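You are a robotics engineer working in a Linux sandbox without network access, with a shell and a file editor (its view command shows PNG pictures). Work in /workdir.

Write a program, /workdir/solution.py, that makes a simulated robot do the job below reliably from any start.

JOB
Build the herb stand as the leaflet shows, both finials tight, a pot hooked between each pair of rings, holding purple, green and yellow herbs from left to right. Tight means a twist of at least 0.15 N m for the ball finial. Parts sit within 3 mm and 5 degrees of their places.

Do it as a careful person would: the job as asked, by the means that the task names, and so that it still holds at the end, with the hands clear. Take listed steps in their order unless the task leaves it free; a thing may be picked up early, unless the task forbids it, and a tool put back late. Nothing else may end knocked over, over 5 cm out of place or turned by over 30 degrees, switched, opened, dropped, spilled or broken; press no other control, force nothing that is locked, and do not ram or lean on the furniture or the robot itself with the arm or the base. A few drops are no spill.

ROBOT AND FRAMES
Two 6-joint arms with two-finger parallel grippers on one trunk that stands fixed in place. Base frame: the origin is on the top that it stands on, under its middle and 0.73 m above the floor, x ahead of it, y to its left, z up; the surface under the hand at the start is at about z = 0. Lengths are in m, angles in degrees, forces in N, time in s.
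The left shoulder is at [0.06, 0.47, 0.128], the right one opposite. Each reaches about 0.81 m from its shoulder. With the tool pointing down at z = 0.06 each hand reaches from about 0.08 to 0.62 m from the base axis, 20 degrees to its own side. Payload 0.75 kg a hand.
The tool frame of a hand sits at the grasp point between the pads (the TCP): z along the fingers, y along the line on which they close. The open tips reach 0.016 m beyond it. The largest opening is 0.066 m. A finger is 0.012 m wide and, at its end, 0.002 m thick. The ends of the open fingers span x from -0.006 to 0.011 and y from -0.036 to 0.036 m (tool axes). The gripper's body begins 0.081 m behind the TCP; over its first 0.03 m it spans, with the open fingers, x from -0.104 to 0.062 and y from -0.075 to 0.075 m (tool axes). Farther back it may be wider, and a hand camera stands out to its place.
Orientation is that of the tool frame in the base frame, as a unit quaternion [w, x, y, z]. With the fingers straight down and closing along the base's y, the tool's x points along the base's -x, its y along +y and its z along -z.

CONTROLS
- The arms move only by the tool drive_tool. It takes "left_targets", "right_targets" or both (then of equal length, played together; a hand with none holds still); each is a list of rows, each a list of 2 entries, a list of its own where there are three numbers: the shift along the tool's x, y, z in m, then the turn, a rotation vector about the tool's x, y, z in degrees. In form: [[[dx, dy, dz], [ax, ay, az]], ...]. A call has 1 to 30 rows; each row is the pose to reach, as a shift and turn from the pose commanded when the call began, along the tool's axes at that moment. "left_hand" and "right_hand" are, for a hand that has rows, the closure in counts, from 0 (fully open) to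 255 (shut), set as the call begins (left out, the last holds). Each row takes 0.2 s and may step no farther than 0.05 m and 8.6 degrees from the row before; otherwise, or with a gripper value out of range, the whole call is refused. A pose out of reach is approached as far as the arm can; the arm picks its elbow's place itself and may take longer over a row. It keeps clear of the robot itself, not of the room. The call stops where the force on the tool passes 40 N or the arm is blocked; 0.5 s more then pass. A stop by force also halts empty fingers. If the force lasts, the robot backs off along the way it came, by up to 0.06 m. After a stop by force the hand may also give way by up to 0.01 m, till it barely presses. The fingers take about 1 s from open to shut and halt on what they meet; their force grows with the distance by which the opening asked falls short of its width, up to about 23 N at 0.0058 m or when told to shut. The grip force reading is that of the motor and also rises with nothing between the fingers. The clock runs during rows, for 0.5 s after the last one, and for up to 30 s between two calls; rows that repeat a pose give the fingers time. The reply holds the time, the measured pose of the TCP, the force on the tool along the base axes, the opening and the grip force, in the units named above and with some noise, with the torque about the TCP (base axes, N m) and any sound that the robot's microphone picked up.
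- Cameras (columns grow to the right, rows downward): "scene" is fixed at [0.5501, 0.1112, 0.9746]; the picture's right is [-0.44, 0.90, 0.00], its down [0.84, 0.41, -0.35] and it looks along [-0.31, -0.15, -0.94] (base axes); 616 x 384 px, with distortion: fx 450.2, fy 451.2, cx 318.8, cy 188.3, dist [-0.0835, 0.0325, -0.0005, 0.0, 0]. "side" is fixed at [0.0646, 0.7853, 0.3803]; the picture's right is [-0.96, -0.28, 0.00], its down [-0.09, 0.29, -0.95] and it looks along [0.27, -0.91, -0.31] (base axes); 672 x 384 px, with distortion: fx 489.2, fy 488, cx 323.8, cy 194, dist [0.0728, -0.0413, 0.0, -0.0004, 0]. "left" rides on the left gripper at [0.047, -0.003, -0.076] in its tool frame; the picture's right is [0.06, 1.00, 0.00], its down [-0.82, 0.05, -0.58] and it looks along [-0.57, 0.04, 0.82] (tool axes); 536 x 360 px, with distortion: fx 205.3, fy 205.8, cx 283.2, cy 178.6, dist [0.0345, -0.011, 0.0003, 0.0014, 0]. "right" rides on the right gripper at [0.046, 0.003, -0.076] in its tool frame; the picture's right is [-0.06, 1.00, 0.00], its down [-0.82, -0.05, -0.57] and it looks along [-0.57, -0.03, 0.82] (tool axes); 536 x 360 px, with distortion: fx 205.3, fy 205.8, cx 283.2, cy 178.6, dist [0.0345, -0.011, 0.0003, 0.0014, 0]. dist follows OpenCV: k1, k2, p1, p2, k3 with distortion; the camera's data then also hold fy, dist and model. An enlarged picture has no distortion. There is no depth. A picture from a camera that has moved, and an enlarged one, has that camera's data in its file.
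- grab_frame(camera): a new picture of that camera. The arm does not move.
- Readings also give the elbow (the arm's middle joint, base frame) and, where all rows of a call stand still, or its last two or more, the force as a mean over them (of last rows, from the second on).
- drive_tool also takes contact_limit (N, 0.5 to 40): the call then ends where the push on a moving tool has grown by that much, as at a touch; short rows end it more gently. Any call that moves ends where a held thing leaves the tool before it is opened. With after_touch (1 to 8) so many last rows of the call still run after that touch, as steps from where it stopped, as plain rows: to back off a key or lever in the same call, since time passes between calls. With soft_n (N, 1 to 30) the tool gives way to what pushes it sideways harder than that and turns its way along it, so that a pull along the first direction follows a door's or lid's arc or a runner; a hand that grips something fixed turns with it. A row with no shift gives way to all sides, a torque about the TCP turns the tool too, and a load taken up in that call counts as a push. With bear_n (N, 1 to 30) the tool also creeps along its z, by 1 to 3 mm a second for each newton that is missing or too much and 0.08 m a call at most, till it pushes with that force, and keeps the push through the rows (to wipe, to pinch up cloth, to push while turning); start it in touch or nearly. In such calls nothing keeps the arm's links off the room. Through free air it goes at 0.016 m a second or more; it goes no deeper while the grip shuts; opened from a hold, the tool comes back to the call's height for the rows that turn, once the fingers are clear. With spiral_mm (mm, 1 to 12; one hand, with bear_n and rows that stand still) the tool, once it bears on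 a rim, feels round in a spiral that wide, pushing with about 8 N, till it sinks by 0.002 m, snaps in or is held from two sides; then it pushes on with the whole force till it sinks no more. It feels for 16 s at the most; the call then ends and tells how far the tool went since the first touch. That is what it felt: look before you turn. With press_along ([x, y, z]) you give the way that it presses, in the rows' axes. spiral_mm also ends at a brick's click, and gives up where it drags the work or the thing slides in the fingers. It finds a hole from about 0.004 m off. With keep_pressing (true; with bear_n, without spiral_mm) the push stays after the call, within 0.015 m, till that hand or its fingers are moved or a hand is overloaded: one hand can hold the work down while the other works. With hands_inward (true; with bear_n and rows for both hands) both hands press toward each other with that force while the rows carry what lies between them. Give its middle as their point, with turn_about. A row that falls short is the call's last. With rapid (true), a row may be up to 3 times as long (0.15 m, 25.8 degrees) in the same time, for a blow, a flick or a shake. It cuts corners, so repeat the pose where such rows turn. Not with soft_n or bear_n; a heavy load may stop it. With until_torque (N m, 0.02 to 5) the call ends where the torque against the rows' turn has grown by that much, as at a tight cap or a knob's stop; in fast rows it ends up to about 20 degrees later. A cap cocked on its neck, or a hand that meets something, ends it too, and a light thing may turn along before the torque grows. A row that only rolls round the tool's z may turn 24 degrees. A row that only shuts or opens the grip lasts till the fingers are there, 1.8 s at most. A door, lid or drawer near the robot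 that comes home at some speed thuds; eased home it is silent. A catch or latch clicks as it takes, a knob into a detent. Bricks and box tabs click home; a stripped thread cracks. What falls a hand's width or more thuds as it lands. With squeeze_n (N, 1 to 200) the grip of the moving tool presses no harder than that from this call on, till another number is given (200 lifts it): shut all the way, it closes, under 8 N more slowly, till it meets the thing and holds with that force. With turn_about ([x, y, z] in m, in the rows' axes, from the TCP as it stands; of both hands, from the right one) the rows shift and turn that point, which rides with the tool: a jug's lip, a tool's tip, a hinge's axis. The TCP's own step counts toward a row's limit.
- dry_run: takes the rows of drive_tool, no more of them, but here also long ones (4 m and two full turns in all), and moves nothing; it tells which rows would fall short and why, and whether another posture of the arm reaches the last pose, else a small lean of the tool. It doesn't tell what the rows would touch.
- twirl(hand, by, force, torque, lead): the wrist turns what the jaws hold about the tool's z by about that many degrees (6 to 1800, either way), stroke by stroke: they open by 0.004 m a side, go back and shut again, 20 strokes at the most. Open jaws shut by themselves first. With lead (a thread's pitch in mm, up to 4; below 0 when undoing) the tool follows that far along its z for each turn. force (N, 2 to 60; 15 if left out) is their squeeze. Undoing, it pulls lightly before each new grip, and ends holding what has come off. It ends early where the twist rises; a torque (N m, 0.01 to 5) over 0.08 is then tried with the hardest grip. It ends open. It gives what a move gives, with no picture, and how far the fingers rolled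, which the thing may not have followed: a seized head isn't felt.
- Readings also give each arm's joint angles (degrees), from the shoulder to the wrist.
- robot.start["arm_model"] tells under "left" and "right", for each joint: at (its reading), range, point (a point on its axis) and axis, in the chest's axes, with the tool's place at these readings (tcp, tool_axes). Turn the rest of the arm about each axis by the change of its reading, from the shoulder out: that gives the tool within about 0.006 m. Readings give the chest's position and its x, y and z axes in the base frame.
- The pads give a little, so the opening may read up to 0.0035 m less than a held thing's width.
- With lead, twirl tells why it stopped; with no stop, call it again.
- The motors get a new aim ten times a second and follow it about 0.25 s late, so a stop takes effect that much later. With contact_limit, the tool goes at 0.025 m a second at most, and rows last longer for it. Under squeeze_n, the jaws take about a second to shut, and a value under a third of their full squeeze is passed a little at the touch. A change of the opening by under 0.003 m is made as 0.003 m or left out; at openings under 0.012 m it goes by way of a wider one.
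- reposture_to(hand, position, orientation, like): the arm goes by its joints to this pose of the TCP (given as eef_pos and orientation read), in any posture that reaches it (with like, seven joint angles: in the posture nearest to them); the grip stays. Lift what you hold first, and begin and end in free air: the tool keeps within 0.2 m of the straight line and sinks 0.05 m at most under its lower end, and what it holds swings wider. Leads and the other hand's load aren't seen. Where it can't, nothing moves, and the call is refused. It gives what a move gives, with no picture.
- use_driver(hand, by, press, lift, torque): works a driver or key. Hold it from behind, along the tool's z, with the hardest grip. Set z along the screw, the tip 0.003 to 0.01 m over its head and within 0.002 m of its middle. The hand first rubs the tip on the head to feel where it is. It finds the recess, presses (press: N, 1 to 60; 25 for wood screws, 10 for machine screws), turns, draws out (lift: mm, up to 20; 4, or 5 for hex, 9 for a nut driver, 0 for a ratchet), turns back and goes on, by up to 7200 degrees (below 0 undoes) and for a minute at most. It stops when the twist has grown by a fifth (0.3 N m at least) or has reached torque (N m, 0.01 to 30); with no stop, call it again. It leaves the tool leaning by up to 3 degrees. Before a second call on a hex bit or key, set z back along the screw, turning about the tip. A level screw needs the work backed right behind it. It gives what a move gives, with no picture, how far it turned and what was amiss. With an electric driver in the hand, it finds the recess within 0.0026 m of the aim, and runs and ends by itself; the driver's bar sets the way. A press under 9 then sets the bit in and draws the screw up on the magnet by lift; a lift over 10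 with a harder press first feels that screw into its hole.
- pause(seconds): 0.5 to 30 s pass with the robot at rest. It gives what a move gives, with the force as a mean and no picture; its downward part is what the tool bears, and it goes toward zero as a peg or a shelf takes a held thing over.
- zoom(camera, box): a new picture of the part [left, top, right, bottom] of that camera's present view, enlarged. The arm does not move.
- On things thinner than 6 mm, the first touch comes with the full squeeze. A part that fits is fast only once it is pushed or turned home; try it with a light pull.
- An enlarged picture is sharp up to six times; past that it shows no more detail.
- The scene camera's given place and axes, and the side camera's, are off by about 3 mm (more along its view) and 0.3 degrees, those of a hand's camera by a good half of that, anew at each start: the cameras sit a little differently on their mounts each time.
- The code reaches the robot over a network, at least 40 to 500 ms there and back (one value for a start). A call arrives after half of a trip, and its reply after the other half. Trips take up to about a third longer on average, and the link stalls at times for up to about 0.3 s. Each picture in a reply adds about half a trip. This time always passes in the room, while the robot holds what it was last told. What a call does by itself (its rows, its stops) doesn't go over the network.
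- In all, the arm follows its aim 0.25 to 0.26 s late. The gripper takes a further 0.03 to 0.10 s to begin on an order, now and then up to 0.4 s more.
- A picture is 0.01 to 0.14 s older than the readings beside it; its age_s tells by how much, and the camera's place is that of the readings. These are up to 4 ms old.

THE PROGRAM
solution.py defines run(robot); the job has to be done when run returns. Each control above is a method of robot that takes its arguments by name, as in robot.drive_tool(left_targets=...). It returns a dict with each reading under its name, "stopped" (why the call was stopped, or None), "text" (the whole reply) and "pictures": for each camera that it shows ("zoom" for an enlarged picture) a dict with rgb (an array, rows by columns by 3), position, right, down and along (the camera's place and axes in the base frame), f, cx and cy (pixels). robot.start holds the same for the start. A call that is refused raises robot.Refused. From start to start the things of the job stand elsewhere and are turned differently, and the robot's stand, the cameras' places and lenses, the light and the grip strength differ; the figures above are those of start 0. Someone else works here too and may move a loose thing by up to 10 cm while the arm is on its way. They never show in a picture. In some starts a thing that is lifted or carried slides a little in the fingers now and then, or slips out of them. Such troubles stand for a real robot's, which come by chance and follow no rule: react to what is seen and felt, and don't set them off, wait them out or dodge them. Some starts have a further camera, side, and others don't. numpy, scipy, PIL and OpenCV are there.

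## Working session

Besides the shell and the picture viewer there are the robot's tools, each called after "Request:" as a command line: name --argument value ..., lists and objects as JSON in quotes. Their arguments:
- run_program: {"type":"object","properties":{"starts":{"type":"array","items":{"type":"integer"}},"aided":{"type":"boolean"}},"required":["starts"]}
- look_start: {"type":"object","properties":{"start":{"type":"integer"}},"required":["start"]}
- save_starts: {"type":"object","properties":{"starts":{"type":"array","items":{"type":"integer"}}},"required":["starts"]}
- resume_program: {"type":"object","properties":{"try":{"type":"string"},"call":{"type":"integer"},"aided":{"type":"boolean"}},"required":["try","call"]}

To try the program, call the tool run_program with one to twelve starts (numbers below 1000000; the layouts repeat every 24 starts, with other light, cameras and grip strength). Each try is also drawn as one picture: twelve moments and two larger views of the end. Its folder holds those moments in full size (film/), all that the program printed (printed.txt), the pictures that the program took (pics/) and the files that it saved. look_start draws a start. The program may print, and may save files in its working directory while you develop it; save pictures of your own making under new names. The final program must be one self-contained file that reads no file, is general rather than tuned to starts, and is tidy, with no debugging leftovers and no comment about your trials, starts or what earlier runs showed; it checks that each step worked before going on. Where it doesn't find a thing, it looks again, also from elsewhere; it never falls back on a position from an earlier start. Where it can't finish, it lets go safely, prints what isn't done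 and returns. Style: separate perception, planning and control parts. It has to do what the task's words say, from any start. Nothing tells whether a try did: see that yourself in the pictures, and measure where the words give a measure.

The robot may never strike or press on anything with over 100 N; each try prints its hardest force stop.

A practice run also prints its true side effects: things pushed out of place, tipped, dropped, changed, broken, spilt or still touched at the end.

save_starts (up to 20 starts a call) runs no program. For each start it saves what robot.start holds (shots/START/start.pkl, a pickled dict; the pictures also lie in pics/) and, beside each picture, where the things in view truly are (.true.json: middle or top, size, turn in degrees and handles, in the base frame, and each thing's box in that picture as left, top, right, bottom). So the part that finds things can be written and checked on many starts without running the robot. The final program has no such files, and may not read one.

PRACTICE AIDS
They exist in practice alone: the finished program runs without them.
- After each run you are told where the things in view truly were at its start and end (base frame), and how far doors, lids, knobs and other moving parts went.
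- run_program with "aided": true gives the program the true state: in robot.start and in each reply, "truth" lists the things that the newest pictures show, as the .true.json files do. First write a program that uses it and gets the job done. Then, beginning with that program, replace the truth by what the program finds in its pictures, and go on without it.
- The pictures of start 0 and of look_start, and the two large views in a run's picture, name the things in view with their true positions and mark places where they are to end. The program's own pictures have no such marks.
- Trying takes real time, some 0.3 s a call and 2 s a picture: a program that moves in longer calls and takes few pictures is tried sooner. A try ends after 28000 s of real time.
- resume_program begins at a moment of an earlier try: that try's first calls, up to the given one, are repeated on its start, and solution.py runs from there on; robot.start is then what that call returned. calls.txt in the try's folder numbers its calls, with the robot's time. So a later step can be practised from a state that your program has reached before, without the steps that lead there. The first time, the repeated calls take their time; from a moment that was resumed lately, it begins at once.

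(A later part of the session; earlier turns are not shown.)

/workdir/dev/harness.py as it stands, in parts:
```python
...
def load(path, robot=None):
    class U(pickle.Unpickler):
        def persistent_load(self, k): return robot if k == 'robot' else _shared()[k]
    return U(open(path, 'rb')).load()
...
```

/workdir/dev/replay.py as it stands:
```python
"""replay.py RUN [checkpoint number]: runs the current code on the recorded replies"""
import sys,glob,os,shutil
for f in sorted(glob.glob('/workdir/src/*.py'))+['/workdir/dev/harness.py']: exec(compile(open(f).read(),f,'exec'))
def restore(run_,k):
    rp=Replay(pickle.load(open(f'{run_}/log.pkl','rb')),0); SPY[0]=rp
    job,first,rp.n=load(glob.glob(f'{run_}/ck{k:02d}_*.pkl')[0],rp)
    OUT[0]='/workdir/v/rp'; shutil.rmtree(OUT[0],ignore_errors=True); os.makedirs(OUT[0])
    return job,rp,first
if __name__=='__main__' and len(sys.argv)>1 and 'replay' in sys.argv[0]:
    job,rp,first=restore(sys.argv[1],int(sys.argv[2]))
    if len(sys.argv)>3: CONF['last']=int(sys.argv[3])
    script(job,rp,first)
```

```bash
cd /workdir; cat src/j_*.py; cat dev/harness.py dev/script.py dev/smoke.py dev/show.sh ed.py
```

```text
# ======================================================================================
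# The job: handling the parts
# ======================================================================================

HOVER = 0.004


class Job:
    def __init__(self, robot):
        self.robot, self.world = robot, World(robot.start)
        self.eyes, self.planner = Eyes(robot, self.world), Planner(self.world)
        self.arms = {hand: Arm(robot, self.world, self.planner, hand) for hand in HANDS}
        self.scout = Scout(self.world, self.eyes, self.arms)
        self.seats, self.watchers = [], []

    # ---- taking and leaving

    def pick(self, arm, part, grasp, start):
        """Takes a part up. Gives False if it was found a little elsewhere, so that the plan has to be made anew."""
        limb, kind = arm.limb, part.kind
        part.local = part.local @ self.planner.rate(part, start, [arm.name], [grasp])[arm.name, grasp][1]
        planned, back = part.world, pose(-Z * standoff(kind, grasp))
        arm.travel(planned @ grasp.tool @ back, grasp.opening)
        part.doubt_on_floor(2.5, 1 if kind in RAILS else 4, 2)
        if part not in self.eyes.look([arm.name], [part], [(arm.name, part.corners())]):
            raise Lost(part, "is not where it was")
        moved, turned = apart(planned, part.world)
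        if moved > 0.008 or turned > 15 or not self.planner.rate(part, Place(part.world, start.way), [arm.name], [grasp]):
            return False
        arm.slide(part.world @ grasp.tool @ back)
        arm.slide(part.world @ grasp.tool @ pose(-Z * 0.005))
        part.doubt_on_floor(1, 0.3 if kind in RAILS else 2, 1.5)
        self.eyes.look([arm.name], [part])
        arm.settle(part.world @ grasp.tool, [grasp.point], 0.8 * MM, 1.5 * MM)
        arm.grip(0.0)
        print("gripped", part.name, round(limb.gap * 1000, 1), arm.reply[arm.name + "_finger_force"])
        if not grasp.width - 0.012 < limb.gap < grasp.width + 0.006:
            arm.grip(grasp.opening)
            arm.slide(arm.pose @ back)
            raise Lost(part, "was not caught")
        part.ride_on(limb.hand)
        part.grasp, limb.held = grasp, part
        off = twist_to(pose(grasp.point), part.local @ grasp.tool @ pose(grasp.point)) * [1, 0, 1, 0, 1, 0]
        part.local = nudge(pose(grasp.point), off) @ pose(-grasp.point) @ inverse(grasp.tool)
        arm.slide(shifted(arm.pose, start.way[0]), 0.01)
        self.check_hold(arm)
        return True

    def check_hold(self, arm, scale=1.0, also=(), close_ups=(), watchers=()):
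        """Looks how the held part lies in the fingers."""
        part = arm.limb.held
        for widening in (1, 4):
            part.doubt_in_hand(max(scale * widening, widening - 1))
            if part in self.eyes.look([arm.name, *watchers], [part, *also], close_ups):
                return
        raise Trouble(f"the {part.name} is not to be seen in the {arm.name} hand")

    def let_go(self, arm):
        part, limb = arm.limb.held, arm.limb
        grasp = part.grasp
        part.ride_on(None)
        part.grasp = limb.held = None
        arm.grip(grasp.opening)
        arm.slide(arm.pose @ pose(-Z * standoff(part.kind, grasp)))

    def put_down(self, arm, part, place):
        at = place.at @ self.planner.rate(part, place, [arm.name], [part.grasp])[arm.name, part.grasp][1]
        arm.travel(shifted(at, Z * 0.014) @ inverse(part.local))
        self.check_hold(arm)
        arm.settle(shifted(at, Z * 0.005) @ inverse(part.local), [part.grasp.point], 2 * MM, 2 * MM)
        arm.sink(part.world[2, 3] - at[2, 3] + 0.001)
        self.let_go(arm)
        part.local = at
        part.doubt_on_floor(2, 4, 2)
        if part not in self.eyes.look([arm.name], [part]):
            raise Lost(part, "did not stay where it was put")

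    # ---- fitting

    def spots(self, part, hand):
        """Points round those of a part's key points that lie on a hand's side."""
        keys = apply(part.world, part.kind.keys)
        side = SIDE[hand] * keys[:, 1]
        return np.concatenate([key + box(0, 0, 0.02, 0.02, -0.025, 0.025) for key in keys[side > side.max() - 0.1]])

    def look_at_seat(self, arm, seat, scale):
        """Looks closely at a held part and at what it is to meet."""
        part = arm.limb.held
        close_ups = [(hand, self.spots(part, hand)) for hand in self.watchers]
        for hand in HANDS if part.kind in RAILS else [arm.name]:
            spot = self.spots(part, hand)
            cameras = [arm.name, "scene"] if part.kind in RAILS else [arm.name]
            close_ups += [(camera, spot) for camera in cameras if self.eyes.faces(camera, spot.mean(0))]
        for mate in seat.mates:
            mate.doubt(mate.world, 0.2, 0.15)
        self.check_hold(arm, scale, seat.mates, close_ups, self.watchers)

    def align(self, arm, part, seat, height, tolerance):
        """Brings a held part to just over an opening, by eye."""
        for round_ in range(4):
            self.look_at_seat(arm, seat, 1.0 if round_ == 0 else 0.3)
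            goal, keys = seat.above(height) @ inverse(part.local), apply(part.local, part.kind.keys)
            across, up = arm.miss(goal, keys)
            print(f"   align miss {across * 1000:.2f} {up * 1000:.1f}")
            if round_ and across < 1.5 * tolerance and up < 0.003:
                return
            if across > 0.004 or up > 0.005:
                arm.slide(goal, 0.006)
            arm.settle(goal, keys, tolerance)
            print(f"   settled {np.array(arm.miss(goal, keys)) * 1000}")
            if tolerance > 1 * MM:
                return

    def pass_gate(self, arm, part, seat, gate):
        """Lowers a held part through an opening; tells whether it went."""
        depth = seat.height(part).max() - gate + 0.004
        for step in (depth, 0.003, 0.003):
            arm.sink(step)
            print(f"   sunk {step * 1000:.1f}: over gate {(seat.height(part) - gate) * 1000} F {arm.reply[arm.name + '_ft_force']}")
            if seat.height(part).max() < gate - 0.003:
                break
        self.look_at_seat(arm, seat, 0.5)
        print(f"   seen over gate {(seat.height(part) - gate) * 1000}")
        return seat.height(part).max() < gate - 0.002

    def lower_home(self, arm, part, seat):
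        """Lowers a held part the rest of the way, till its seat bears it."""
        if seat.height(part).mean() > 0.008:
            arm.slide(seat.above(0.005) @ inverse(part.local), 0.005, False)
        for _ in range(3):
            before = seat.height(part).mean()
            arm.sink(np.clip(before + 0.001, 0.002, 0.006))
            print(f"   home: {seat.height(part) * 1000} F {arm.reply[arm.name + '_ft_force']}")
            if seat.height(part).mean() < 0.0005 or before - seat.height(part).mean() < 0.0008:
                break

    def insert(self, arm, part, seat):
        seat.spin = np.eye(4)
        seat.spin = self.planner.rate(part, seat.place(), [arm.name], [part.grasp])[arm.name, part.grasp][1]
        arm.travel(seat.above(seat.gates[0, 0] + 0.014) @ inverse(part.local))
        other = OTHER[arm.name]
        self.watchers = [other] if self.scout.watch(other, self.spots(part, other), [part, *seat.mates]) else []
        print("   watcher", [fmt(inverse(pose(part.middle)) @ self.world.limbs[h].camera.world) for h in self.watchers])
        if part.kind is FINIALS:
            return self.screw_on(arm, part, seat)
        for gate, tolerance in seat.gates:
            for _ in range(5):
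                self.align(arm, part, seat, gate + HOVER, tolerance)
                if self.pass_gate(arm, part, seat, gate):
                    break
                arm.slide(shifted(arm.pose, Z * (gate + 2 * HOVER - seat.height(part).min())), 0.008)
            else:
                raise Trouble(f"the {part.name} would not go in")
        self.lower_home(arm, part, seat)
        self.let_go(arm)
        part.local = seat.above(0)
        part.doubt(part.world, (1, 1, 2), 1.5)
        hands = [arm.name, *self.watchers]
        if part not in self.eyes.look(hands, [part], [(hand, part.corners()) for hand in hands]):
            raise Lost(part, "did not stay in its place")
        print("   seated off", twist_to(seat.above(0), part.world) * [1e3, 1e3, 1e3, 57, 57, 57])
        part.seat, seat.part = seat, part

    def screw_on(self, arm, part, seat):
        gate, tolerance = seat.gates[0]
        self.align(arm, part, seat, gate + HOVER, tolerance)
        self.pass_gate(arm, part, seat, gate)
        checkpoint(self, 50)
        grasp = part.grasp
        part.ride_on(None)
        part.grasp = arm.limb.held = None
        for _ in range(4):
            arm.twirl(by=1080, force=15, torque=0.3, lead=1.25)
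            part.doubt(part.world, (1, 1, 3), 2)
            self.eyes.look(self.watchers, [part], [(hand, part.corners()) for hand in self.watchers])
            print("   height", seat.height(part) * 1000)
            if seat.height(part).max() < 0.0007:
                break
        arm.grip(grasp.opening)
        arm.slide(arm.pose @ pose(-Z * standoff(part.kind, grasp)))
        part.seat, seat.part = seat, part

    def advance(self, part, seat):
        """Brings a part to its seat, or one leg of the way."""
        start, goal = Place(part.world, [Z * (0.045 if part.kind is POSTS else 0.03)]), seat.place()
        leg = self.planner.route(part, start, goal)
        if leg is None:
            raise Trouble(f"no grasp brings the {part.name} to its place")
        hand, grasp, place = leg
        print(f"{part.name} -> {seat.name}: {hand} lean {grasp.lean}", "direct" if place is goal else f"via {place.at[:3, 3] * 1000} tilt {angle_between(place.at[:3, 2], Z):.0f}")
        self.scout.park(OTHER[hand])
        if self.pick(self.arms[hand], part, grasp, start):
            if place is goal:
                self.insert(self.arms[hand], part, seat)
                self.scout.park(OTHER[hand])
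            else:
                self.put_down(self.arms[hand], part, place)

    def fill(self, seat):
        for _ in range(8):
            loose = [p for p in self.world.of_kind(seat.kind) if p.seat is None and p.colour == seat.colour]
            self.advance(min(loose, key=lambda p: np.linalg.norm(p.middle - seat.where()[:3, 3])), seat)
            if seat.part is not None:
                return

    def leaflet_steps(self):
        """Yields the seats in the leaflet's order; each is worked out from the parts that are in place by then."""
        foot, posts, pots = self.world.foot, [], []
        for s in BOTH:
            yield (seat := Seat("post", POSTS, foot, (SOCKET_X, s * SOCKET_Y, FOOT_TOP), [(SOCKET_TOP - FOOT_TOP, 0.35)]))
            posts.append(seat.part)
        yield Seat("name plate", PLATES, foot, (SLOT_X, 0, FOOT_TOP), [(SLOT_TOP - FOOT_TOP, 0.35)])
        yield RailSeat("square rail", SQUARE_RAILS, foot, (0, 0, FOOT_TOP + COLLAR_TOP + 8),
                       [(STUD_TOP - COLLAR_TOP, 1.2), (SHOULDER - COLLAR_TOP, 0.35)], posts)
        yield (rail := RailSeat("round rail", ROUND_RAILS, foot, (0, 0, FOOT_TOP + SHOULDER + 8), [(STUD_TOP - SHOULDER, 0.4)], posts))
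        for post in posts:
            yield StudSeat("finial", FINIALS, post, (0, 0, SHOULDER + EYE_HEIGHT - STUD_TOP), [(STUD_TOP - SHOULDER - EYE_HEIGHT, 0.4)], [post])
        for y in POT_PLACES:
            yield (seat := HookSeat("pot", POTS, rail.part, (-HOOK_X, y, 5.9 - HOOK_UNDERSIDE), [(17, 0.6)], [rail.part]))
            pots.append(seat.part)
        for pot, colour in zip(pots, COLOURS):
            yield Seat(f"{colour} herb", HERBS, pot, (0, 0, 2), [(POT_RIM - 2, 1.2)], [pot], colour)

# ---------------- dev harness (never in the final file) ----------------
import pickle, sys, os, time, glob, traceback, json, io
np.set_printoptions(linewidth=200, suppress=True, precision=2)
CONF = json.load(open('/workdir/dev/conf.json'))
_SHARED = {}
def _shared():
    if not _SHARED:
        for n, v in list(globals().items()):
            if isinstance(v, (Shape, Kind)): _SHARED[n] = v
            if isinstance(v, Kind):
                for i, g in enumerate(v.grasps): _SHARED[f'{n}.g{i}'] = g
        for s in BOTH: _SHARED[f'FINGER{s}'] = FINGERS[s]
        for n, v in list(globals().items()):
            if isinstance(v, type) and v.__module__ == Node.__module__: _SHARED['class ' + n] = v
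    return _SHARED
def dump(obj, path):
    ids = {id(v): k for k, v in _shared().items()}
    class P(pickle.Pickler):
        def persistent_id(self, o):
            if isinstance(o, Spy): return 'robot'
            return ids.get(id(o))
    with open(path, 'wb') as f: P(f, 2).dump(obj)
def load(path, robot=None):
    class U(pickle.Unpickler):
        def persistent_load(self, k): return robot if k == 'robot' else _shared()[k]
    return U(open(path, 'rb')).load()
class Spy:
    def __init__(s, robot):
        s.r, s.start, s.n, s.log, s.truth, s.t = robot, robot.start, 0, [], robot.start.get('truth'), robot.start.get('t', 0)
        s.Refused = robot.Refused; s.real = {}
    def __getattr__(s, name):
        def call(**kw):
            t0 = time.time(); r = getattr(s.r, name)(**kw); s.n += 1; s.real[name] = s.real.get(name, 0) + time.time() - t0
            s.t = r.get('t', s.t); s.truth = r.get('truth') or s.truth
            rec = dict(r)
            if r.get('pictures'):
                rec['pictures'] = {c: dict(p, rgb=cv2.imencode('.png', np.asarray(p['rgb']), [cv2.IMWRITE_PNG_COMPRESSION, 1])[1]) for c, p in r['pictures'].items()}
            s.log.append((s.n, name, kw, rec))
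            if r.get('stopped') or name not in ('drive_tool', 'zoom', 'grab_frame') or 'sound' in r.get('text', ''):
                txt = ' | '.join(l for l in r.get('text', '').split('\n') if not l.startswith(('left_', 'right_', 'chest', 't:', 'left joints', 'right joints')))
                print(f'   [{s.n}] {name}: {txt[:420]}')
            return r
        return call
class Replay(Spy):
    def __init__(s, log, n):
        s.all = {e[0]: e for e in log}; s.n = n; s.Refused = KeyError; s.t = 0; s.truth = None; s.real = {}
    def __getattr__(s, name):
        def call(**kw):
            s.n += 1; _, was, _, r = s.all[s.n]
            assert was == name, f'replay diverged at {s.n}: {was} vs {name}'
            r = dict(r); s.truth = r.get('truth') or s.truth
            if r.get('pictures'): r['pictures'] = {c: dict(p, rgb=cv2.imdecode(p['rgb'], 1)) for c, p in r['pictures'].items()}
            return r
        return call
def overlay(fit, k=0, scale=1.0):
    v = fit.views[k]; im = cv2.resize((255 * (v.rgb / 255) ** .7).astype(np.uint8), None, fx=scale, fy=scale, interpolation=cv2.INTER_CUBIC); n = 0
    for o in getattr(fit, 'outlines', []):
        m = len(o.points)
        if o.view is v:
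            for p, l, t in zip(v.project(o._world()[0])[0], fit.left[n:n + m], fit.trust[n:n + m]):
                cv2.circle(im, tuple(np.round(((p + .5) * scale - .5) * 8).astype(int)), 8, (0, 255, 0) if (t > .25 and abs(l) < 1.2) else (255, 0, 0), -1, cv2.LINE_AA, 3)
        n += m
    return im
def fmt(t):
    return f'{np.round(t[:3, 3] * 1000, 1)} r{np.round(rotvec(t[:3, :3]) / DEG, 1)}'
OUT = ['.']; LASTFIT = [None]; SPY = [None]
_refine = Fit.refine
def _refine2(self, *a, **k):
    LASTFIT[0] = self; _refine(self, *a, **k); self.end = [n.local for n in self.free]; return self
Fit.refine = _refine2
def save_fit(fit, tag):
    os.makedirs(OUT[0] + '/ov', exist_ok=True)
    for k in range(len(fit.views)): cv2.imwrite(f'{OUT[0]}/ov/{SPY[0].n:03d}_{tag}{k}.jpg', overlay(fit, k)[..., ::-1], [cv2.IMWRITE_JPEG_QUALITY, 90])
FOOT_TRUE = [[]]
def err(w, p):
    T = SPY[0].truth or []; F = FOOT_TRUE[0] = [t for t in T if t['name'] == 'herb stand foot'] or FOOT_TRUE[0]; T = [t for t in T if p.kind.name.replace('herb', 'bunch') in t['name']]
    if not T or not F: return ''
    at = apply(inverse(w.board.world), p.middle) + np.array(F[0]['centre']) * [1, 1, 0]; t = min(T, key=lambda t: np.linalg.norm(at - t['centre']))
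    return ' E(%.1f %.1f %.1f t%.0f/%d)' % (*(at - t['centre']) * 1000, angle_between(p.world[:3, 2], Z), t['tilt'])
_look = Eyes.look
def _look2(self, hands, focus=(), close_up=(), **kw):
    h0 = {h: self.world.limbs[h].hand.world for h in hands}; p0 = {p: p.local for p in focus}; LASTFIT[0] = None
    seen = _look(self, hands, focus, close_up, **kw); fit = LASTFIT[0]
    s = f'   [{SPY[0].n}] look'
    for h in hands: s += f' {h[0]} d%.1f/%.2f' % (apart(h0[h], self.world.limbs[h].hand.world)[0] * 1000, apart(h0[h], self.world.limbs[h].hand.world)[1])
    if fit is not None:
        s += f' marks {fit.share([self.world.board, self.world.foot]):.2f}'
        for p in focus: s += f' | {p.name} ' + (f'{fit.share([p]):.2f}/{fit.expected.get(p)} d%.1f/%.1f' % (np.linalg.norm(apply(p0[p], p.shape.middle) - apply(p.local, p.shape.middle)) * 1000, apart(p0[p], p.local)[1]) if p in seen else 'UNSEEN') + (err(self.world, p) if p is focus[0] else '')
        save_fit(fit, 'look')
    print(s); return seen
Eyes.look = _look2
_follow = Eyes.follow
def _follow2(self, views, part, *a, **k):
    ok = _follow(self, views, part, *a, **k); fit = LASTFIT[0]
    if not ok and getattr(fit, 'outlines', None):
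        keep = part.local; part.local = fit.end[0]; save_fit(fit, 'miss'); part.local = keep
        print(f'   [{SPY[0].n}] missed {part.name}: {fit.share():.2f}/{fit.expected.get(part)}')
    return ok
Eyes.follow = _follow2
_recognise = recognise
def recognise(views, kind, guesses, bodies, *a, **k):
    part, share = _recognise(views, kind, guesses, bodies, *a, **k)
    if kind is not POTS or len(guesses) < 6:
        print(f'   [{SPY[0].n}] recognise {kind.name} {share:.2f}', '' if part is None else f'{np.round(part.middle * 1000)} tilt {angle_between(part.world[:3, 2], Z):.0f} head {heading(part.world[:3, 0]):.0f}')
        if part is not None:
            cov = part.cov; part.cov = spread(.001, .001); save_fit(Fit(views, bodies + [part], [part], [part]).refine((2,)), 'rec'); part.cov = cov
    return part, share
exec(open('/workdir/dev/' + CONF.get('script', 'script.py')).read())
def run(robot):
    real_out = sys.stdout; sys.stdout = open('dev.txt', 'w', buffering=1)
    spy = Spy(robot); SPY[0] = spy; t0 = time.time(); job = None; first = 0
    try:
        if robot.start.get('t', 0) > 0.5 or not robot.start.get('arm_model') or CONF.get('force_resume'):
            job, first, spy.n = load(CONF['resume'], spy); print('resumed', CONF['resume'])
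        else:
            job = Job(spy)
        script(job, spy, first)
    except Exception:
        traceback.print_exc(file=sys.stdout)
    finally:
        pickle.dump(spy.log, open('log.pkl', 'wb'))
        print(f'calls {spy.n} t {spy.t} real {time.time() - t0:.0f}', {k: round(v) for k, v in spy.real.items()})
        sys.stdout.close(); sys.stdout = real_out
def checkpoint(job, k):
    if OUT[0] == '.': dump((job, k, SPY[0].n), f'ck{k:02d}_{SPY[0].n}.pkl')
def compare(job, spy):
    w = job.world
    if isinstance(spy, Replay) or not spy.start.get('truth'): return
    spy.truth = spy.start['truth']
    T = {t['name']: t for t in spy.truth}; f = np.array(T['herb stand foot']['centre']) * [1, 1, 0]; off = w.board.world[:3, 3] - f
    print('anchor off', off * 1000, heading(w.board.world[:3, 0]), 'leaflet', None if w.leaflet is None else (w.leaflet.world[:2, 3] - off[:2] - T['leaflet']['centre'][:2]) * 1000)
    for p in w.parts:
        t = min(spy.truth, key=lambda t: np.linalg.norm(p.middle - off - t['centre']))
        print('  ', p.name, '~', t['name'], np.round((p.middle - off - t['centre']) * 1000, 1), 'yaw', round(wrap(heading(p.world[:3, 0]) - t['yaw'] - 90)) if p.kind in (POTS, SQUARE_RAILS, ROUND_RAILS) else '', 'tilt', round(angle_between(p.world[:3, 2], Z)), t['tilt'], {k: round(v, 2) for k, v in (getattr(p, 'bloom', None) or {}).items()} or '')
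def at(x, y, z): return pose(np.array([x, y, z]) * MM)
def script(job, spy, first):
    last = CONF.get('last', 99)
    if first == 0:
        checkpoint(job, 0); job.scout.survey(); compare(job, spy)
    for k, seat in enumerate(job.leaflet_steps(), 1):
        if k < first: seat.part = job.seats[k - 1].part; continue
        job.seats = job.seats[:k - 1]
        checkpoint(job, k)
        if k > last: return
        print(f'=== step {k} {seat.name} at call {spy.n} t {spy.t}')
        job.seats.append(seat); job.fill(seat)
    checkpoint(job, k + 1)
"""blind dry run of the code paths from a checkpoint: ideal arm, stub eyes"""
exec(open('/workdir/dev/replay.py').read().replace("if __name__","if 0 and __name__"))
class Ideal(Spy):
    def __init__(s,job): s.job,s.n,s.t,s.truth,s.Refused=job,0,0,None,KeyError; s.gap={h:.066 for h in HANDS}; s.width=None
    def reply(s,poses={}):
        r={'stopped':None,'text':''}
        for h,a in s.job.arms.items():
            p=poses.get(h,a.limb.read); x,y,z,w=Rotation.from_matrix(p[:3,:3]).as_quat()
            r.update({h+'_eef_pos':p[:3,3],h+'_orientation':[w,x,y,z],h+'_finger_gap':s.gap[h],h+'_finger_force':0,h+'_ft_force':[0,0,0]})
        return r
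    def drive_tool(s,**k):
        s.n+=1; P={}
        for h,a in s.job.arms.items():
            if h+'_targets' in k:
                d,r=k[h+'_targets'][-1]; P[h]=nudge(a.command,np.r_[d,np.array(r)*DEG]); s.t+=.2*len(k[h+'_targets'])+.5
                if h+'_hand' in k: s.gap[h]=s.width if k[h+'_hand']==255 else .066*(1-k[h+'_hand']/255)
        return s.reply(P)
    def twirl(s,**k): return s.reply()
def smoke(run_,ck,edit=None):
    job,rp,first=restore(run_,ck); rb=Ideal(job); SPY[0]=rb; job.robot=rb
    for a in job.arms.values(): a.robot=rb; a.command=a.limb.read; a.sag*=0; a.drag*=0; a.FRICTION=np.full(6,1e-6)
    Eyes.look=lambda s,h,f=(),c=(),**k: list(f)
    p0=Job.pick
    def pick(s,arm,part,grasp,start): rb.width=grasp.width-.001; return p0(s,arm,part,grasp,start)
    Job.pick=pick
    if edit: edit(job)
    so=sys.stdout; sys.stdout=io.StringIO(); t=time.time()
    try: script(job,rb,first)
    except Exception: traceback.print_exc(file=sys.stdout)
    txt=sys.stdout.getvalue(); sys.stdout=so; Job.pick=p0
    print('\n'.join(l[:150] for l in txt.split('\n') if l and (not l.startswith(('   ','grip')) or 'watcher' in l or 'File' in l))); print('cpu',time.time()-t,'t',rb.t)
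if 'smoke' in sys.argv[0]: smoke(sys.argv[1],int(sys.argv[2]))
#!/bin/bash
# show.sh RUN [from-pattern] [to-pattern] : compact log
sed -n "/${2:-.}/,\$p" /workdir/runs/$1/dev.txt | sed "/${3:-@@@}/,\$d" | grep -av '^ *File\|^ *[~^]\|^left_\|^right_\|^chest\|^t:\|^left j\|^right j\|^$\|^fingers rolled\|^strokes\|^stopped' | sed 's/  */ /g; s/\[ /[/g; s/np.float64//g; s/ look / /; s/marks/m/; s/square /sq/g; s/round /r/g' | cut -c1-${W:-170}
"""dev helper: rep(file, old, new) with a check"""
def rep(f, old, new, count=1):
    f = f if '/' in f else __import__('glob').glob(f'/workdir/src/{f}_*.py')[0]
    s = open(f).read()
    assert old in s, f'NOT FOUND in {f}: {old[:70]!r}'
    assert count != 1 or s.count(old) == 1, f'{s.count(old)} times in {f}: {old[:70]!r}'
    open(f, 'w').write(s.replace(old, new))
def between(f, a, b, new):
    f = f if '/' in f else __import__('glob').glob(f'/workdir/src/{f}_*.py')[0]
    s = open(f).read(); i = s.index(a); j = len(s) if b is None else s.index(b, i + 1)
    open(f, 'w').write(s[:i] + new + s[j:])
```

```bash
cd /workdir; ls runs | tail -8; ls runs/020_start1 | head -40; W=330 dev/show.sh 020_start1 "step 6"; echo ------; W=330 dev/show.sh 020_start5 "step 6" "step 8"
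```

```text
017_start0
017_start1
017_start5
018_start0
019_start1
019_start5
020_start1
020_start5
calls.txt
ck00_0.pkl
ck01_28.pkl
ck02_72.pkl
ck03_141.pkl
ck04_197.pkl
ck05_279.pkl
ck06_375.pkl
ck50_429.pkl
dev.txt
film
film.png
log.pkl
ov
pics
printed.txt
solution.py
=== step 6 finial at call 375 t 459.6
finial -> finial: left lean 0 direct
 [379] l d0.6/0.09 m 0.97 | finial 0.89/130 d1.3/0.3 E(0.2 -0.1 -0.1 t0/0)
 [382] l d0.6/0.14 m 0.97 | finial 0.92/48 d0.6/0.1 E(0.1 -0.2 -0.6 t0/0)
gripped finial 25.7 26.9
 [386] l d0.5/0.05 m 0.95 | finial 1.00/30 d0.2/1.3 E(0.2 -0.6 0.2 t1/1)
 watcher ['[-178.8 -171.9 106. ] r[58.2 130. 68.5]']
 [392] l d0.7/0.27 r d1.0/0.13 m 0.97 | finial 0.97/147 d1.1/0.7 E(-0.7 0.4 0.8 t1/1) | post 0.88/65 d0.6/0.3
 align miss 1.24 10.3
 settled [0.22 0.17]
 [398] l d0.3/0.16 r d0.4/0.05 m 0.97 | finial 0.97/146 d0.0/0.0 E(-0.8 0.2 0.4 t0/0) | post 0.86/70 d0.3/0.1
 align miss 0.74 0.1
 settled [0.28 0.36]
 [408] l d0.4/0.19 r d0.1/0.08 m 0.97 | finial 0.97/147 d0.1/0.1 E(-0.5 -0.1 0.7 t0/1) | post 0.85/71 d0.4/0.2
 align miss 0.63 0.2
 settled [0.46 1.59]
 [417] l d0.2/0.05 r d0.2/0.05 m 0.98 | finial 0.95/142 d0.1/0.1 E(-1.5 0.0 1.0 t1/1) | post 0.85/71 d0.1/0.0
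 align miss 0.64 1.5
 settled [0.33 0.95]
 sunk 7.0: over gate [-1.63] F [0.5, -3.0, 7.7]
 sunk 3.0: over gate [-1.88] F [2.2, -3.8, 11.7]
 sunk 3.0: over gate [-1.86] F [1.4, -3.8, 14.7]
 [429] l d0.2/0.15 r d0.5/0.15 m 0.97 | finial 0.91/127 d0.2/1.3 E(-1.1 0.6 0.5 t0/0) | post 0.87/71 d0.7/0.3
 seen over gate [-1.99]
 [430] twirl: fingers rolled: 265.0 | strokes: 4
 [432] missed finial: 1.00/3
 [432] r d0.4/0.05 m 0.96 | finial UNSEEN E(-0.1 -0.4 1.5 t0/0)
 height [8.01]
 [433] twirl: fingers rolled: 161.0 | strokes: 3
 [435] r d0.3/0.12 m 0.97 | finial 0.86/42 d1.7/1.5 E(-1.4 0.2 0.7 t2/0)
 height [7.25]
 [436] twirl: fingers rolled: 208.0 | strokes: 4 | stopped: the twist at the wrist rose to the torque asked for
 [438] r d0.2/0.09 m 0.96 | finial 0.94/72 d2.0/0.6 E(-0.6 1.1 0.1 t2/0)
 height [5.61]
 [439] twirl: fingers rolled: 66.0 | strokes: 5
 [441] r d0.2/0.08 m 0.66 | finial UNSEEN E(-6.6 2.1 1.1 t2/0)
 height [5.61]
Traceback (most recent call last):
<run_path>.NoWay: the left arm can't reach that far
calls 442 t 810.9 real 819 {'drive_tool': 367, 'grab_frame': 79, 'zoom': 84, 'twirl': 223}
------
=== step 6 finial at call 347 t 433.1
finial -> finial: left lean 0 direct
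 [350] l d2.4/0.53 m 0.84 | finial 0.90/125 d3.6/0.2 E(-0.5 -1.5 1.0 t0/0)
 [353] l d0.6/0.07 m 0.76 | finial 0.92/48 d0.7/0.3 E(-0.4 -1.3 0.3 t0/0)
gripped finial 25.9 26.0
 [357] l d0.4/0.14 m 0.88 | finial 0.97/36 d0.8/0.5 E(0.5 -1.2 -0.1 t1/1)
 watcher ['[-101.2 -164.2 83.3] r[39.2 129.7 89.5]']
 [363] l d1.3/0.22 r d1.4/0.13 m 0.92 | finial 0.95/164 d1.2/0.4 E(-0.1 1.3 0.3 t1/1) | post 0.72/57 d0.2/0.1
 align miss 2.37 10.9
 settled [0.64 0.81]
 [376] l d1.2/0.15 r d0.8/0.12 m 0.94 | finial 0.99/151 d2.8/0.3 E(-0.4 0.4 0.3 t1/1) | post 0.79/58 d0.1/0.1
 align miss 0.82 0.8
 settled [0.55 1.1 ]
 [386] l d0.4/0.11 r d0.5/0.14 m 0.92 | finial 1.00/152 d0.3/0.2 E(-0.7 0.3 0.5 t0/1) | post 0.76/54 d0.0/0.1
 align miss 0.31 1.0
 sunk 9.0: over gate [-1.91] F [5.5, -5.4, 5.8]
 sunk 3.0: over gate [-1.93] F [3.4, -4.5, 9.8]
 sunk 3.0: over gate [-1.97] F [3.5, -2.7, 10.8]
 [393] l d0.5/0.08 r d0.5/0.07 m 0.92 | finial 0.97/129 d0.1/0.7 E(-0.7 0.3 0.4 t0/0) | post 0.87/46 d0.4/0.2
 seen over gate [-2.06]
 [394] twirl: fingers rolled: 519.0 | strokes: 9
 [396] r d0.6/0.17 m 0.94 | finial 0.95/43 d1.6/1.1 E(-0.6 0.2 1.0 t1/0)
 height [6.54]
 [397] twirl: fingers rolled: 910.0 | strokes: 6
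 [399] r d0.7/0.17 m 0.92 | finial 0.85/39 d2.9/1.3 E(-0.9 -0.1 1.2 t2/0)
 height [3.71]
 [400] twirl: fingers rolled: 773.0 | strokes: 7
 [402] r d0.7/0.16 m 0.94 | finial 1.00/32 d2.3/1.0 E(-1.1 -0.5 1.9 t3/0)
 height [1.47]
 [403] twirl: fingers rolled: 210.0 | strokes: 4 | stopped: the twist at the wrist rose to the torque asked for
 [405] r d0.8/0.14 m 0.94 | finial 1.00/35 d0.5/1.6 E(-1.3 -1.1 1.7 t2/0)
 height [1.18]
=== step 7 finial at call 408 t 737.5
finial -> finial: right lean 0 direct
 [412] r d1.8/0.49 m 0.82 | finial 0.87/118 d1.1/0.3 E(-0.3 1.5 0.4 t0/0)
 [415] r d0.9/0.08 m 0.82 | finial 0.86/51 d0.7/0.2 E(0.0 1.2 -0.2 t0/0)
gripped finial 25.9 26.2
 [419] r d0.5/0.06 m 0.91 | finial 0.97/37 d1.3/1.3 E(1.3 0.9 -0.8 t1/0)
 watcher ['[-171.8 169.3 109. ] r[116. 52.2 26.6]']
 [425] r d2.8/0.18 l d1.7/0.21 m 0.95 | finial 0.96/167 d1.5/1.2 E(0.6 -0.7 -0.2 t2/1) | post 0.93/61 d0.8/0.3
 align miss 5.29 11.3
 settled [0.43 1.92]
 [434] r d0.3/0.10 l d0.5/0.07 m 0.96 | finial 0.94/138 d0.1/1.1 E(0.5 -1.0 0.4 t2/1) | post 0.91/58 d0.1/0.1
 align miss 0.46 2.2
 sunk 5.8: over gate [-2.49] F [2.7, 2.5, 6.3]
 sunk 3.0: over gate [-2.61] F [2.0, 3.1, 10.7]
 sunk 3.0: over gate [-2.63] F [2.2, 2.5, 12.8]
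 [441] r d0.3/0.17 l d0.4/0.03 m 0.96 | finial 0.93/128 d0.0/0.6 E(0.2 -1.0 0.0 t1/1) | post 0.94/54 d0.6/0.3
 seen over gate [-2.51]
 [442] twirl: fingers rolled: 400.0 | strokes: 7
 [444] l d0.1/0.03 m 0.98 | finial 0.98/83 d1.3/1.3 E(0.2 0.6 -0.2 t3/0)
 height [6.28]
 [445] twirl: fingers rolled: 357.0 | strokes: 7
 [447] l d0.1/0.02 m 0.99 | finial 1.00/30 d1.3/1.5 E(-0.5 0.8 1.2 t4/0)
 height [5.69]
 [448] twirl: fingers rolled: 720.0 | strokes: 5
 [450] l d0.2/0.02 m 0.98 | finial 0.97/66 d3.8/0.8 E(1.1 -0.1 -0.2 t4/0)
 height [2.24]
 [451] twirl: fingers rolled: 679.0 | strokes: 6 | stopped: the twist at the wrist rose to the torque asked for
 [453] l d0.2/0.03 m 0.98 | finial 0.98/96 d2.5/0.7 E(1.0 -0.7 0.4 t4/0)
 height [-0.16]
```

```bash
cd /workdir; cat dev/replay.py dev/pic.py
```

```text
"""replay.py RUN [checkpoint number]: runs the current code on the recorded replies"""
import sys,glob,os,shutil
for f in sorted(glob.glob('/workdir/src/*.py'))+['/workdir/dev/harness.py']: exec(compile(open(f).read(),f,'exec'))
def restore(run_,k):
    rp=Replay(pickle.load(open(f'{run_}/log.pkl','rb')),0); SPY[0]=rp
    job,first,rp.n=load(glob.glob(f'{run_}/ck{k:02d}_*.pkl')[0],rp)
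    OUT[0]='/workdir/v/rp'; shutil.rmtree(OUT[0],ignore_errors=True); os.makedirs(OUT[0])
    return job,rp,first
if __name__=='__main__' and len(sys.argv)>1 and 'replay' in sys.argv[0]:
    job,rp,first=restore(sys.argv[1],int(sys.argv[2]))
    if len(sys.argv)>3: CONF['last']=int(sys.argv[3])
    script(job,rp,first)
"""pic.py RUN out cols scale gamma calls... : montage of raw pictures of these calls"""
import sys,pickle,cv2,numpy as np
log={e[0]:e for e in pickle.load(open(f'/workdir/runs/{sys.argv[1]}/log.pkl','rb'))}
out,cols,sc,g=sys.argv[2],int(sys.argv[3]),float(sys.argv[4]),float(sys.argv[5]); ims=[]
for n in map(int,sys.argv[6:]):
    p=list(log[n][3]['pictures'].values())[0]; im=cv2.imdecode(p['rgb'],1)[...,::-1]
    im=cv2.resize((255*(im/255)**g).astype(np.uint8),None,fx=sc,fy=sc,interpolation=cv2.INTER_CUBIC); cv2.putText(im,str(n),(5,20),0,.7,(255,0,255),2); ims.append(im)
H,W=max(i.shape[0] for i in ims),max(i.shape[1] for i in ims); rows=-(-len(ims)//cols); M=np.zeros((H*rows,W*cols,3),np.uint8)
for k,im in enumerate(ims): M[k//cols*H:k//cols*H+im.shape[0],k%cols*W:k%cols*W+im.shape[1]]=im
cv2.imwrite(out,M)
```

```bash
cd /workdir; cat > dev/t20.py <<'E'
import pickle,sys,numpy as np
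log=pickle.load(open(f'/workdir/runs/{sys.argv[1]}/log.pkl','rb'))
a,b=int(sys.argv[2]),int(sys.argv[3]); h=sys.argv[4]
for n,name,kw,r in log:
    if a<=n<=b and name in('twirl','drive_tool','pause'):
        print(n,name,{k:(v if 'targets' not in k else v[-1]) for k,v in kw.items()})
        print('   t',r['t'],r[h+'_eef_pos'],r[h+'_orientation'],'F',r[h+'_ft_force'],'T',r[h+'_torque'],'gap',r[h+'_finger_gap'],'q',r[h+'_joint angles'])
        print('   ',[ (t['name'][:12],np.round(np.array(t['centre'])*1000,1).tolist(),t.get('tilt'),t.get('yaw')) for t in (r.get('truth') or []) if 'finial' in t['name'] or 'foot' in t['name'] or 'post' in t['name']])
        if name=='twirl': print('   ',r['text'].replace('\n',' | ')[-300:])
E
python3 dev/t20.py 020_start1 419 442 left | cut -c1-420
```

```text
419 drive_tool {'left_targets': [[-0.0007793844282248455, -0.0004051270198024981, 0.004142128399762024], [-0.003080687771481105, -0.004108662832373253, 0.09276505683951294]]}
   t 515.9 [0.2889, 0.118, 0.2173] [-0.001, 0.517, 0.855, 0.027] F [1.9, -2.4, 2.5] T [0.13, 0.08, -0.02] gap 0.0257 q [58.3, 13.0, 0.0, 75.2, -2.7, 93.4, -4.2]
    [('square post', [285.0, -178.0, 106.0], 0, 0.0), ('square post', [285.0, 112.0, 106.0], 0, 180.0), ('ball finial', [286.0, 114.0, 208.0], 1, -120.0), ('ball finial', [260.0, -258.0, 27.0], 0, -90.0), ('herb stand f', [260.0, -33.0, 32.0], 0, -90.0)]
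420 drive_tool {'left_targets': [[-0.0004812779310396642, -0.00037093886411815324, -3.2412309800278205e-05], [-0.0021521088909672924, -0.002870232385580487, 0.06480387446058307]]}
   t 517.5 [0.2892, 0.1173, 0.2193] [0.001, 0.517, 0.855, 0.026] F [1.3, -2.6, 1.5] T [0.18, 0.06, -0.01] gap 0.0257 q [58.3, 13.0, 0.0, 74.8, -2.7, 93.6, -4.2]
    [('square post', [285.0, -178.0, 106.0], 0, 0.0), ('square post', [285.0, 112.0, 106.0], 0, 180.0), ('ball finial', [286.0, 114.0, 210.0], 1, -119.0), ('ball finial', [260.0, -258.0, 27.0], 0, -90.0), ('herb stand f', [260.0, -33.0, 32.0], 0, -90.0)]
421 drive_tool {'left_targets': [[-0.00019462857322420993, -0.00042992695043442275, 0.0024908392381636224], [0.07017807908698183, 0.37668716660180857, 0.07955535810770341]]}
   t 519.2 [0.289, 0.1167, 0.218] [-0.003, 0.517, 0.855, 0.026] F [1.4, -1.2, 2.4] T [0.18, 0.01, 0.02] gap 0.0257 q [58.3, 13.2, 0.0, 74.7, -2.6, 93.7, -4.2]
    [('square post', [285.0, -178.0, 106.0], 0, 0.0), ('square post', [285.0, 112.0, 106.0], 0, 180.0), ('ball finial', [286.0, 113.0, 209.0], 0, -119.0), ('ball finial', [260.0, -258.0, 27.0], 0, -90.0), ('herb stand f', [260.0, -33.0, 32.0], 0, -90.0)]
422 drive_tool {'left_targets': [[0.00013041367157647435, -8.82064431322882e-05, 0.0017230916844358235], [-0.00261014019727523, -0.0028179075230423812, 0.06549671575882406]]}
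   t 520.8 [0.2887, 0.1172, 0.2142] [-0.004, 0.517, 0.855, 0.027] F [0.4, -2.5, 1.8] T [0.15, 0.11, 0.04] gap 0.0257 q [58.3, 13.2, 0.0, 75.4, -2.6, 93.2, -4.2]
    [('square post', [285.0, -178.0, 106.0], 0, 0.0), ('square post', [285.0, 112.0, 106.0], 0, 180.0), ('ball finial', [286.0, 113.0, 205.0], 0, -119.0), ('ball finial', [260.0, -258.0, 27.0], 0, -90.0), ('herb stand f', [260.0, -33.0, 32.0], 0, -90.0)]
423 drive_tool {'left_targets': [[-0.0002803236866479736, -0.0003026374699379719, 0.007034212508593762], [-3.9722838688224297e-16, -1.0923610165111334e-14, 1.3433114413454909e-15]]}
   t 522.0 [0.2886, 0.1161, 0.2095] [-0.002, 0.518, 0.855, 0.025] F [0.5, -3.0, 7.7] T [0.15, 0.18, -0.03] gap 0.0257 q [58.3, 13.2, 0.0, 76.3, -2.4, 92.0, -4.2]
    [('square post', [285.0, -178.0, 106.0], 0, 0.0), ('square post', [285.0, 112.0, 106.0], 0, -180.0), ('ball finial', [285.0, 112.0, 200.0], 0, -119.0), ('ball finial', [260.0, -258.0, 27.0], 0, -90.0), ('herb stand f', [260.0, -33.0, 32.0], 0, -90.0)]
424 drive_tool {'left_targets': [[-0.00011934934516860327, -0.00012884956063652364, 0.002994854508074074], [-1.987846675914698e-16, 2.3833703212934576e-15, -4.669909221136537e-15]]}
   t 522.8 [0.289, 0.1148, 0.2092] [0.001, 0.519, 0.855, 0.022] F [2.2, -3.8, 11.7] T [0.11, 0.21, 0.03] gap 0.0257 q [58.3, 13.2, 0.0, 76.4, -2.4, 91.5, -4.2]
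    [('square post', [286.0, -179.0, 106.0], 0, 0.0), ('square post', [286.0, 112.0, 106.0], 0, -180.0), ('ball finial', [286.0, 111.0, 200.0], 0, -119.0), ('ball finial', [260.0, -258.0, 27.0], 0, -90.0), ('herb stand f', [260.0, -33.0, 32.0], 0, -90.0)]
425 drive_tool {'left_targets': [[-0.00011934934516858592, -0.00012884956063652364, 0.002994854508073963], [-1.7876982151204415e-15, -1.5491907088407477e-14, -2.3415377714756404e-16]]}
   t 523.7 [0.2887, 0.1153, 0.2092] [0.005, 0.519, 0.855, 0.022] F [1.4, -3.8, 14.7] T [0.12, 0.23, -0.04] gap 0.0257 q [58.3, 12.7, 0.0, 77.1, -2.4, 90.8, -4.2]
    [('square post', [285.0, -178.0, 106.0], 0, 0.0), ('square post', [286.0, 112.0, 106.0], 0, -180.0), ('ball finial', [286.0, 111.0, 200.0], 0, -119.0), ('ball finial', [260.0, -258.0, 27.0], 0, -90.0), ('herb stand f', [260.0, -33.0, 32.0], 0, -90.0)]
430 twirl {'hand': 'left', 'by': 1080, 'force': 15, 'torque': 0.3, 'lead': 1.25}
   t 587.6 [0.2882, 0.1156, 0.2045] [-0.035, 0.892, -0.45, -0.013] F [2.7, -3.5, 1.2] T [0.07, 0.1, -0.04] gap 0.0658 q [58.4, 14.6, 0.0, 75.4, -2.6, 93.4, -175.2]
    [('square post', [285.0, -178.0, 106.0], 0, 0.0), ('square post', [285.0, 112.0, 106.0], 0, 178.0), ('ball finial', [285.0, 112.0, 199.0], 0, -19.0), ('ball finial', [260.0, -258.0, 27.0], 0, -90.0), ('herb stand f', [260.0, -33.0, 32.0], 0, -90.0)]
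    ight_finger_gap: 0.0658 | right_finger_force: 0.1 | right_joint angles: [85.5, 12.4, 0.0, 68.7, -18.4, 82.9, 36.2] | right_elbow: [0.0699, -0.348, 0.408] | chest position: [-0.0001, 0.0001, 0.1279] | chest axes: [[1.0, 0.0, 0.0], [0.0, 1.0, 0.0], [0.0, 0.0, 1.0]] | fingers rolled: 265.0 | strokes: 4
433 twirl {'hand': 'left', 'by': 1080, 'force': 15, 'torque': 0.3, 'lead': 1.25}
   t 648.8 [0.2897, 0.1155, 0.1955] [-0.035, 0.95, -0.309, -0.005] F [3.7, -5.1, 1.2] T [0.11, 0.09, 0.05] gap 0.066 q [58.3, 14.5, 0.0, 77.2, -2.7, 91.3, -157.8]
    [('square post', [285.0, -178.0, 106.0], 0, 0.0), ('square post', [285.0, 112.0, 106.0], 0, 179.0), ('ball finial', [285.0, 112.0, 199.0], 0, -177.0), ('ball finial', [260.0, -258.0, 27.0], 0, -90.0), ('herb stand f', [260.0, -33.0, 32.0], 0, -90.0)]
    ight_finger_gap: 0.0658 | right_finger_force: 0.1 | right_joint angles: [85.5, 12.3, 0.0, 68.7, -18.4, 82.9, 36.2] | right_elbow: [0.0699, -0.348, 0.408] | chest position: [-0.0001, 0.0001, 0.1279] | chest axes: [[1.0, 0.0, 0.0], [0.0, 1.0, 0.0], [0.0, 0.0, 1.0]] | fingers rolled: 161.0 | strokes: 3
436 twirl {'hand': 'left', 'by': 1080, 'force': 15, 'torque': 0.3, 'lead': 1.25}
   t 726.5 [0.2972, 0.1165, 0.1836] [-0.034, 0.999, 0.0, 0.012] F [0.5, -0.6, 0.7] T [0.03, -0.03, -0.03] gap 0.066 q [57.7, 14.9, 0.0, 78.8, -3.3, 88.8, -122.1]
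    [('square post', [285.0, -178.0, 106.0], 0, 0.0), ('square post', [285.0, 112.0, 106.0], 0, -180.0), ('ball finial', [285.0, 112.0, 198.0], 0, -27.0), ('ball finial', [260.0, -258.0, 27.0], 0, -90.0), ('herb stand f', [260.0, -33.0, 32.0], 0, -90.0)]
     angles: [85.5, 12.3, 0.0, 68.7, -18.4, 82.9, 36.2] | right_elbow: [0.0699, -0.348, 0.408] | chest position: [-0.0001, 0.0001, 0.1279] | chest axes: [[1.0, 0.0, 0.0], [0.0, 1.0, 0.0], [0.0, 0.0, 1.0]] | fingers rolled: 208.0 | strokes: 4 | stopped: the twist at the wrist rose to the torque asked for
439 twirl {'hand': 'left', 'by': 1080, 'force': 15, 'torque': 0.3, 'lead': 1.25}
   t 808.3 [0.287, 0.1049, 0.1807] [-0.035, 0.881, -0.472, -0.001] F [-0.7, -0.1, -0.3] T [0.06, 0.06, 0.0] gap 0.066 q [59.7, 15.7, 0.0, 78.3, -3.4, 88.2, -176.6]
    [('square post', [272.0, -175.0, 106.0], 0, -2.0), ('square post', [284.0, 114.0, 106.0], 0, 178.0), ('ball finial', [284.0, 114.0, 197.0], 0, -113.0), ('ball finial', [260.0, -258.0, 27.0], 0, -90.0), ('herb stand f', [253.0, -30.0, 32.0], 0, -92.0)]
    right_finger_gap: 0.0658 | right_finger_force: 0.0 | right_joint angles: [85.5, 12.3, 0.0, 68.7, -18.4, 82.9, 36.3] | right_elbow: [0.0699, -0.348, 0.408] | chest position: [-0.0001, 0.0001, 0.1279] | chest axes: [[1.0, 0.0, 0.0], [0.0, 1.0, 0.0], [0.0, 0.0, 1.0]] | fingers rolled: 66.0 | strokes: 5
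442 drive_tool {'left_targets': [[-8.326672684688674e-17, 0.0, -5.551115123125783e-17], [1.9824286898900251e-16, 1.987846675914698e-16, -7.895686493218194e-18]], 'left_hand': 77}
   t 810.9 [0.2871, 0.1049, 0.1808] [-0.035, 0.881, -0.472, -0.001] F [-0.4, -0.1, 0.6] T [0.03, 0.08, 0.02] gap 0.046 q [59.7, 15.7, 0.0, 78.3, -3.4, 88.2, -176.6]
    [('square post', [272.0, -175.0, 106.0], 0, -2.0), ('square post', [284.0, 114.0, 106.0], 0, 178.0), ('ball finial', [284.0, 114.0, 197.0], 0, -113.0), ('ball finial', [260.0, -258.0, 27.0], 0, -90.0), ('herb stand f', [253.0, -30.0, 32.0], 0, -92.0)]
```

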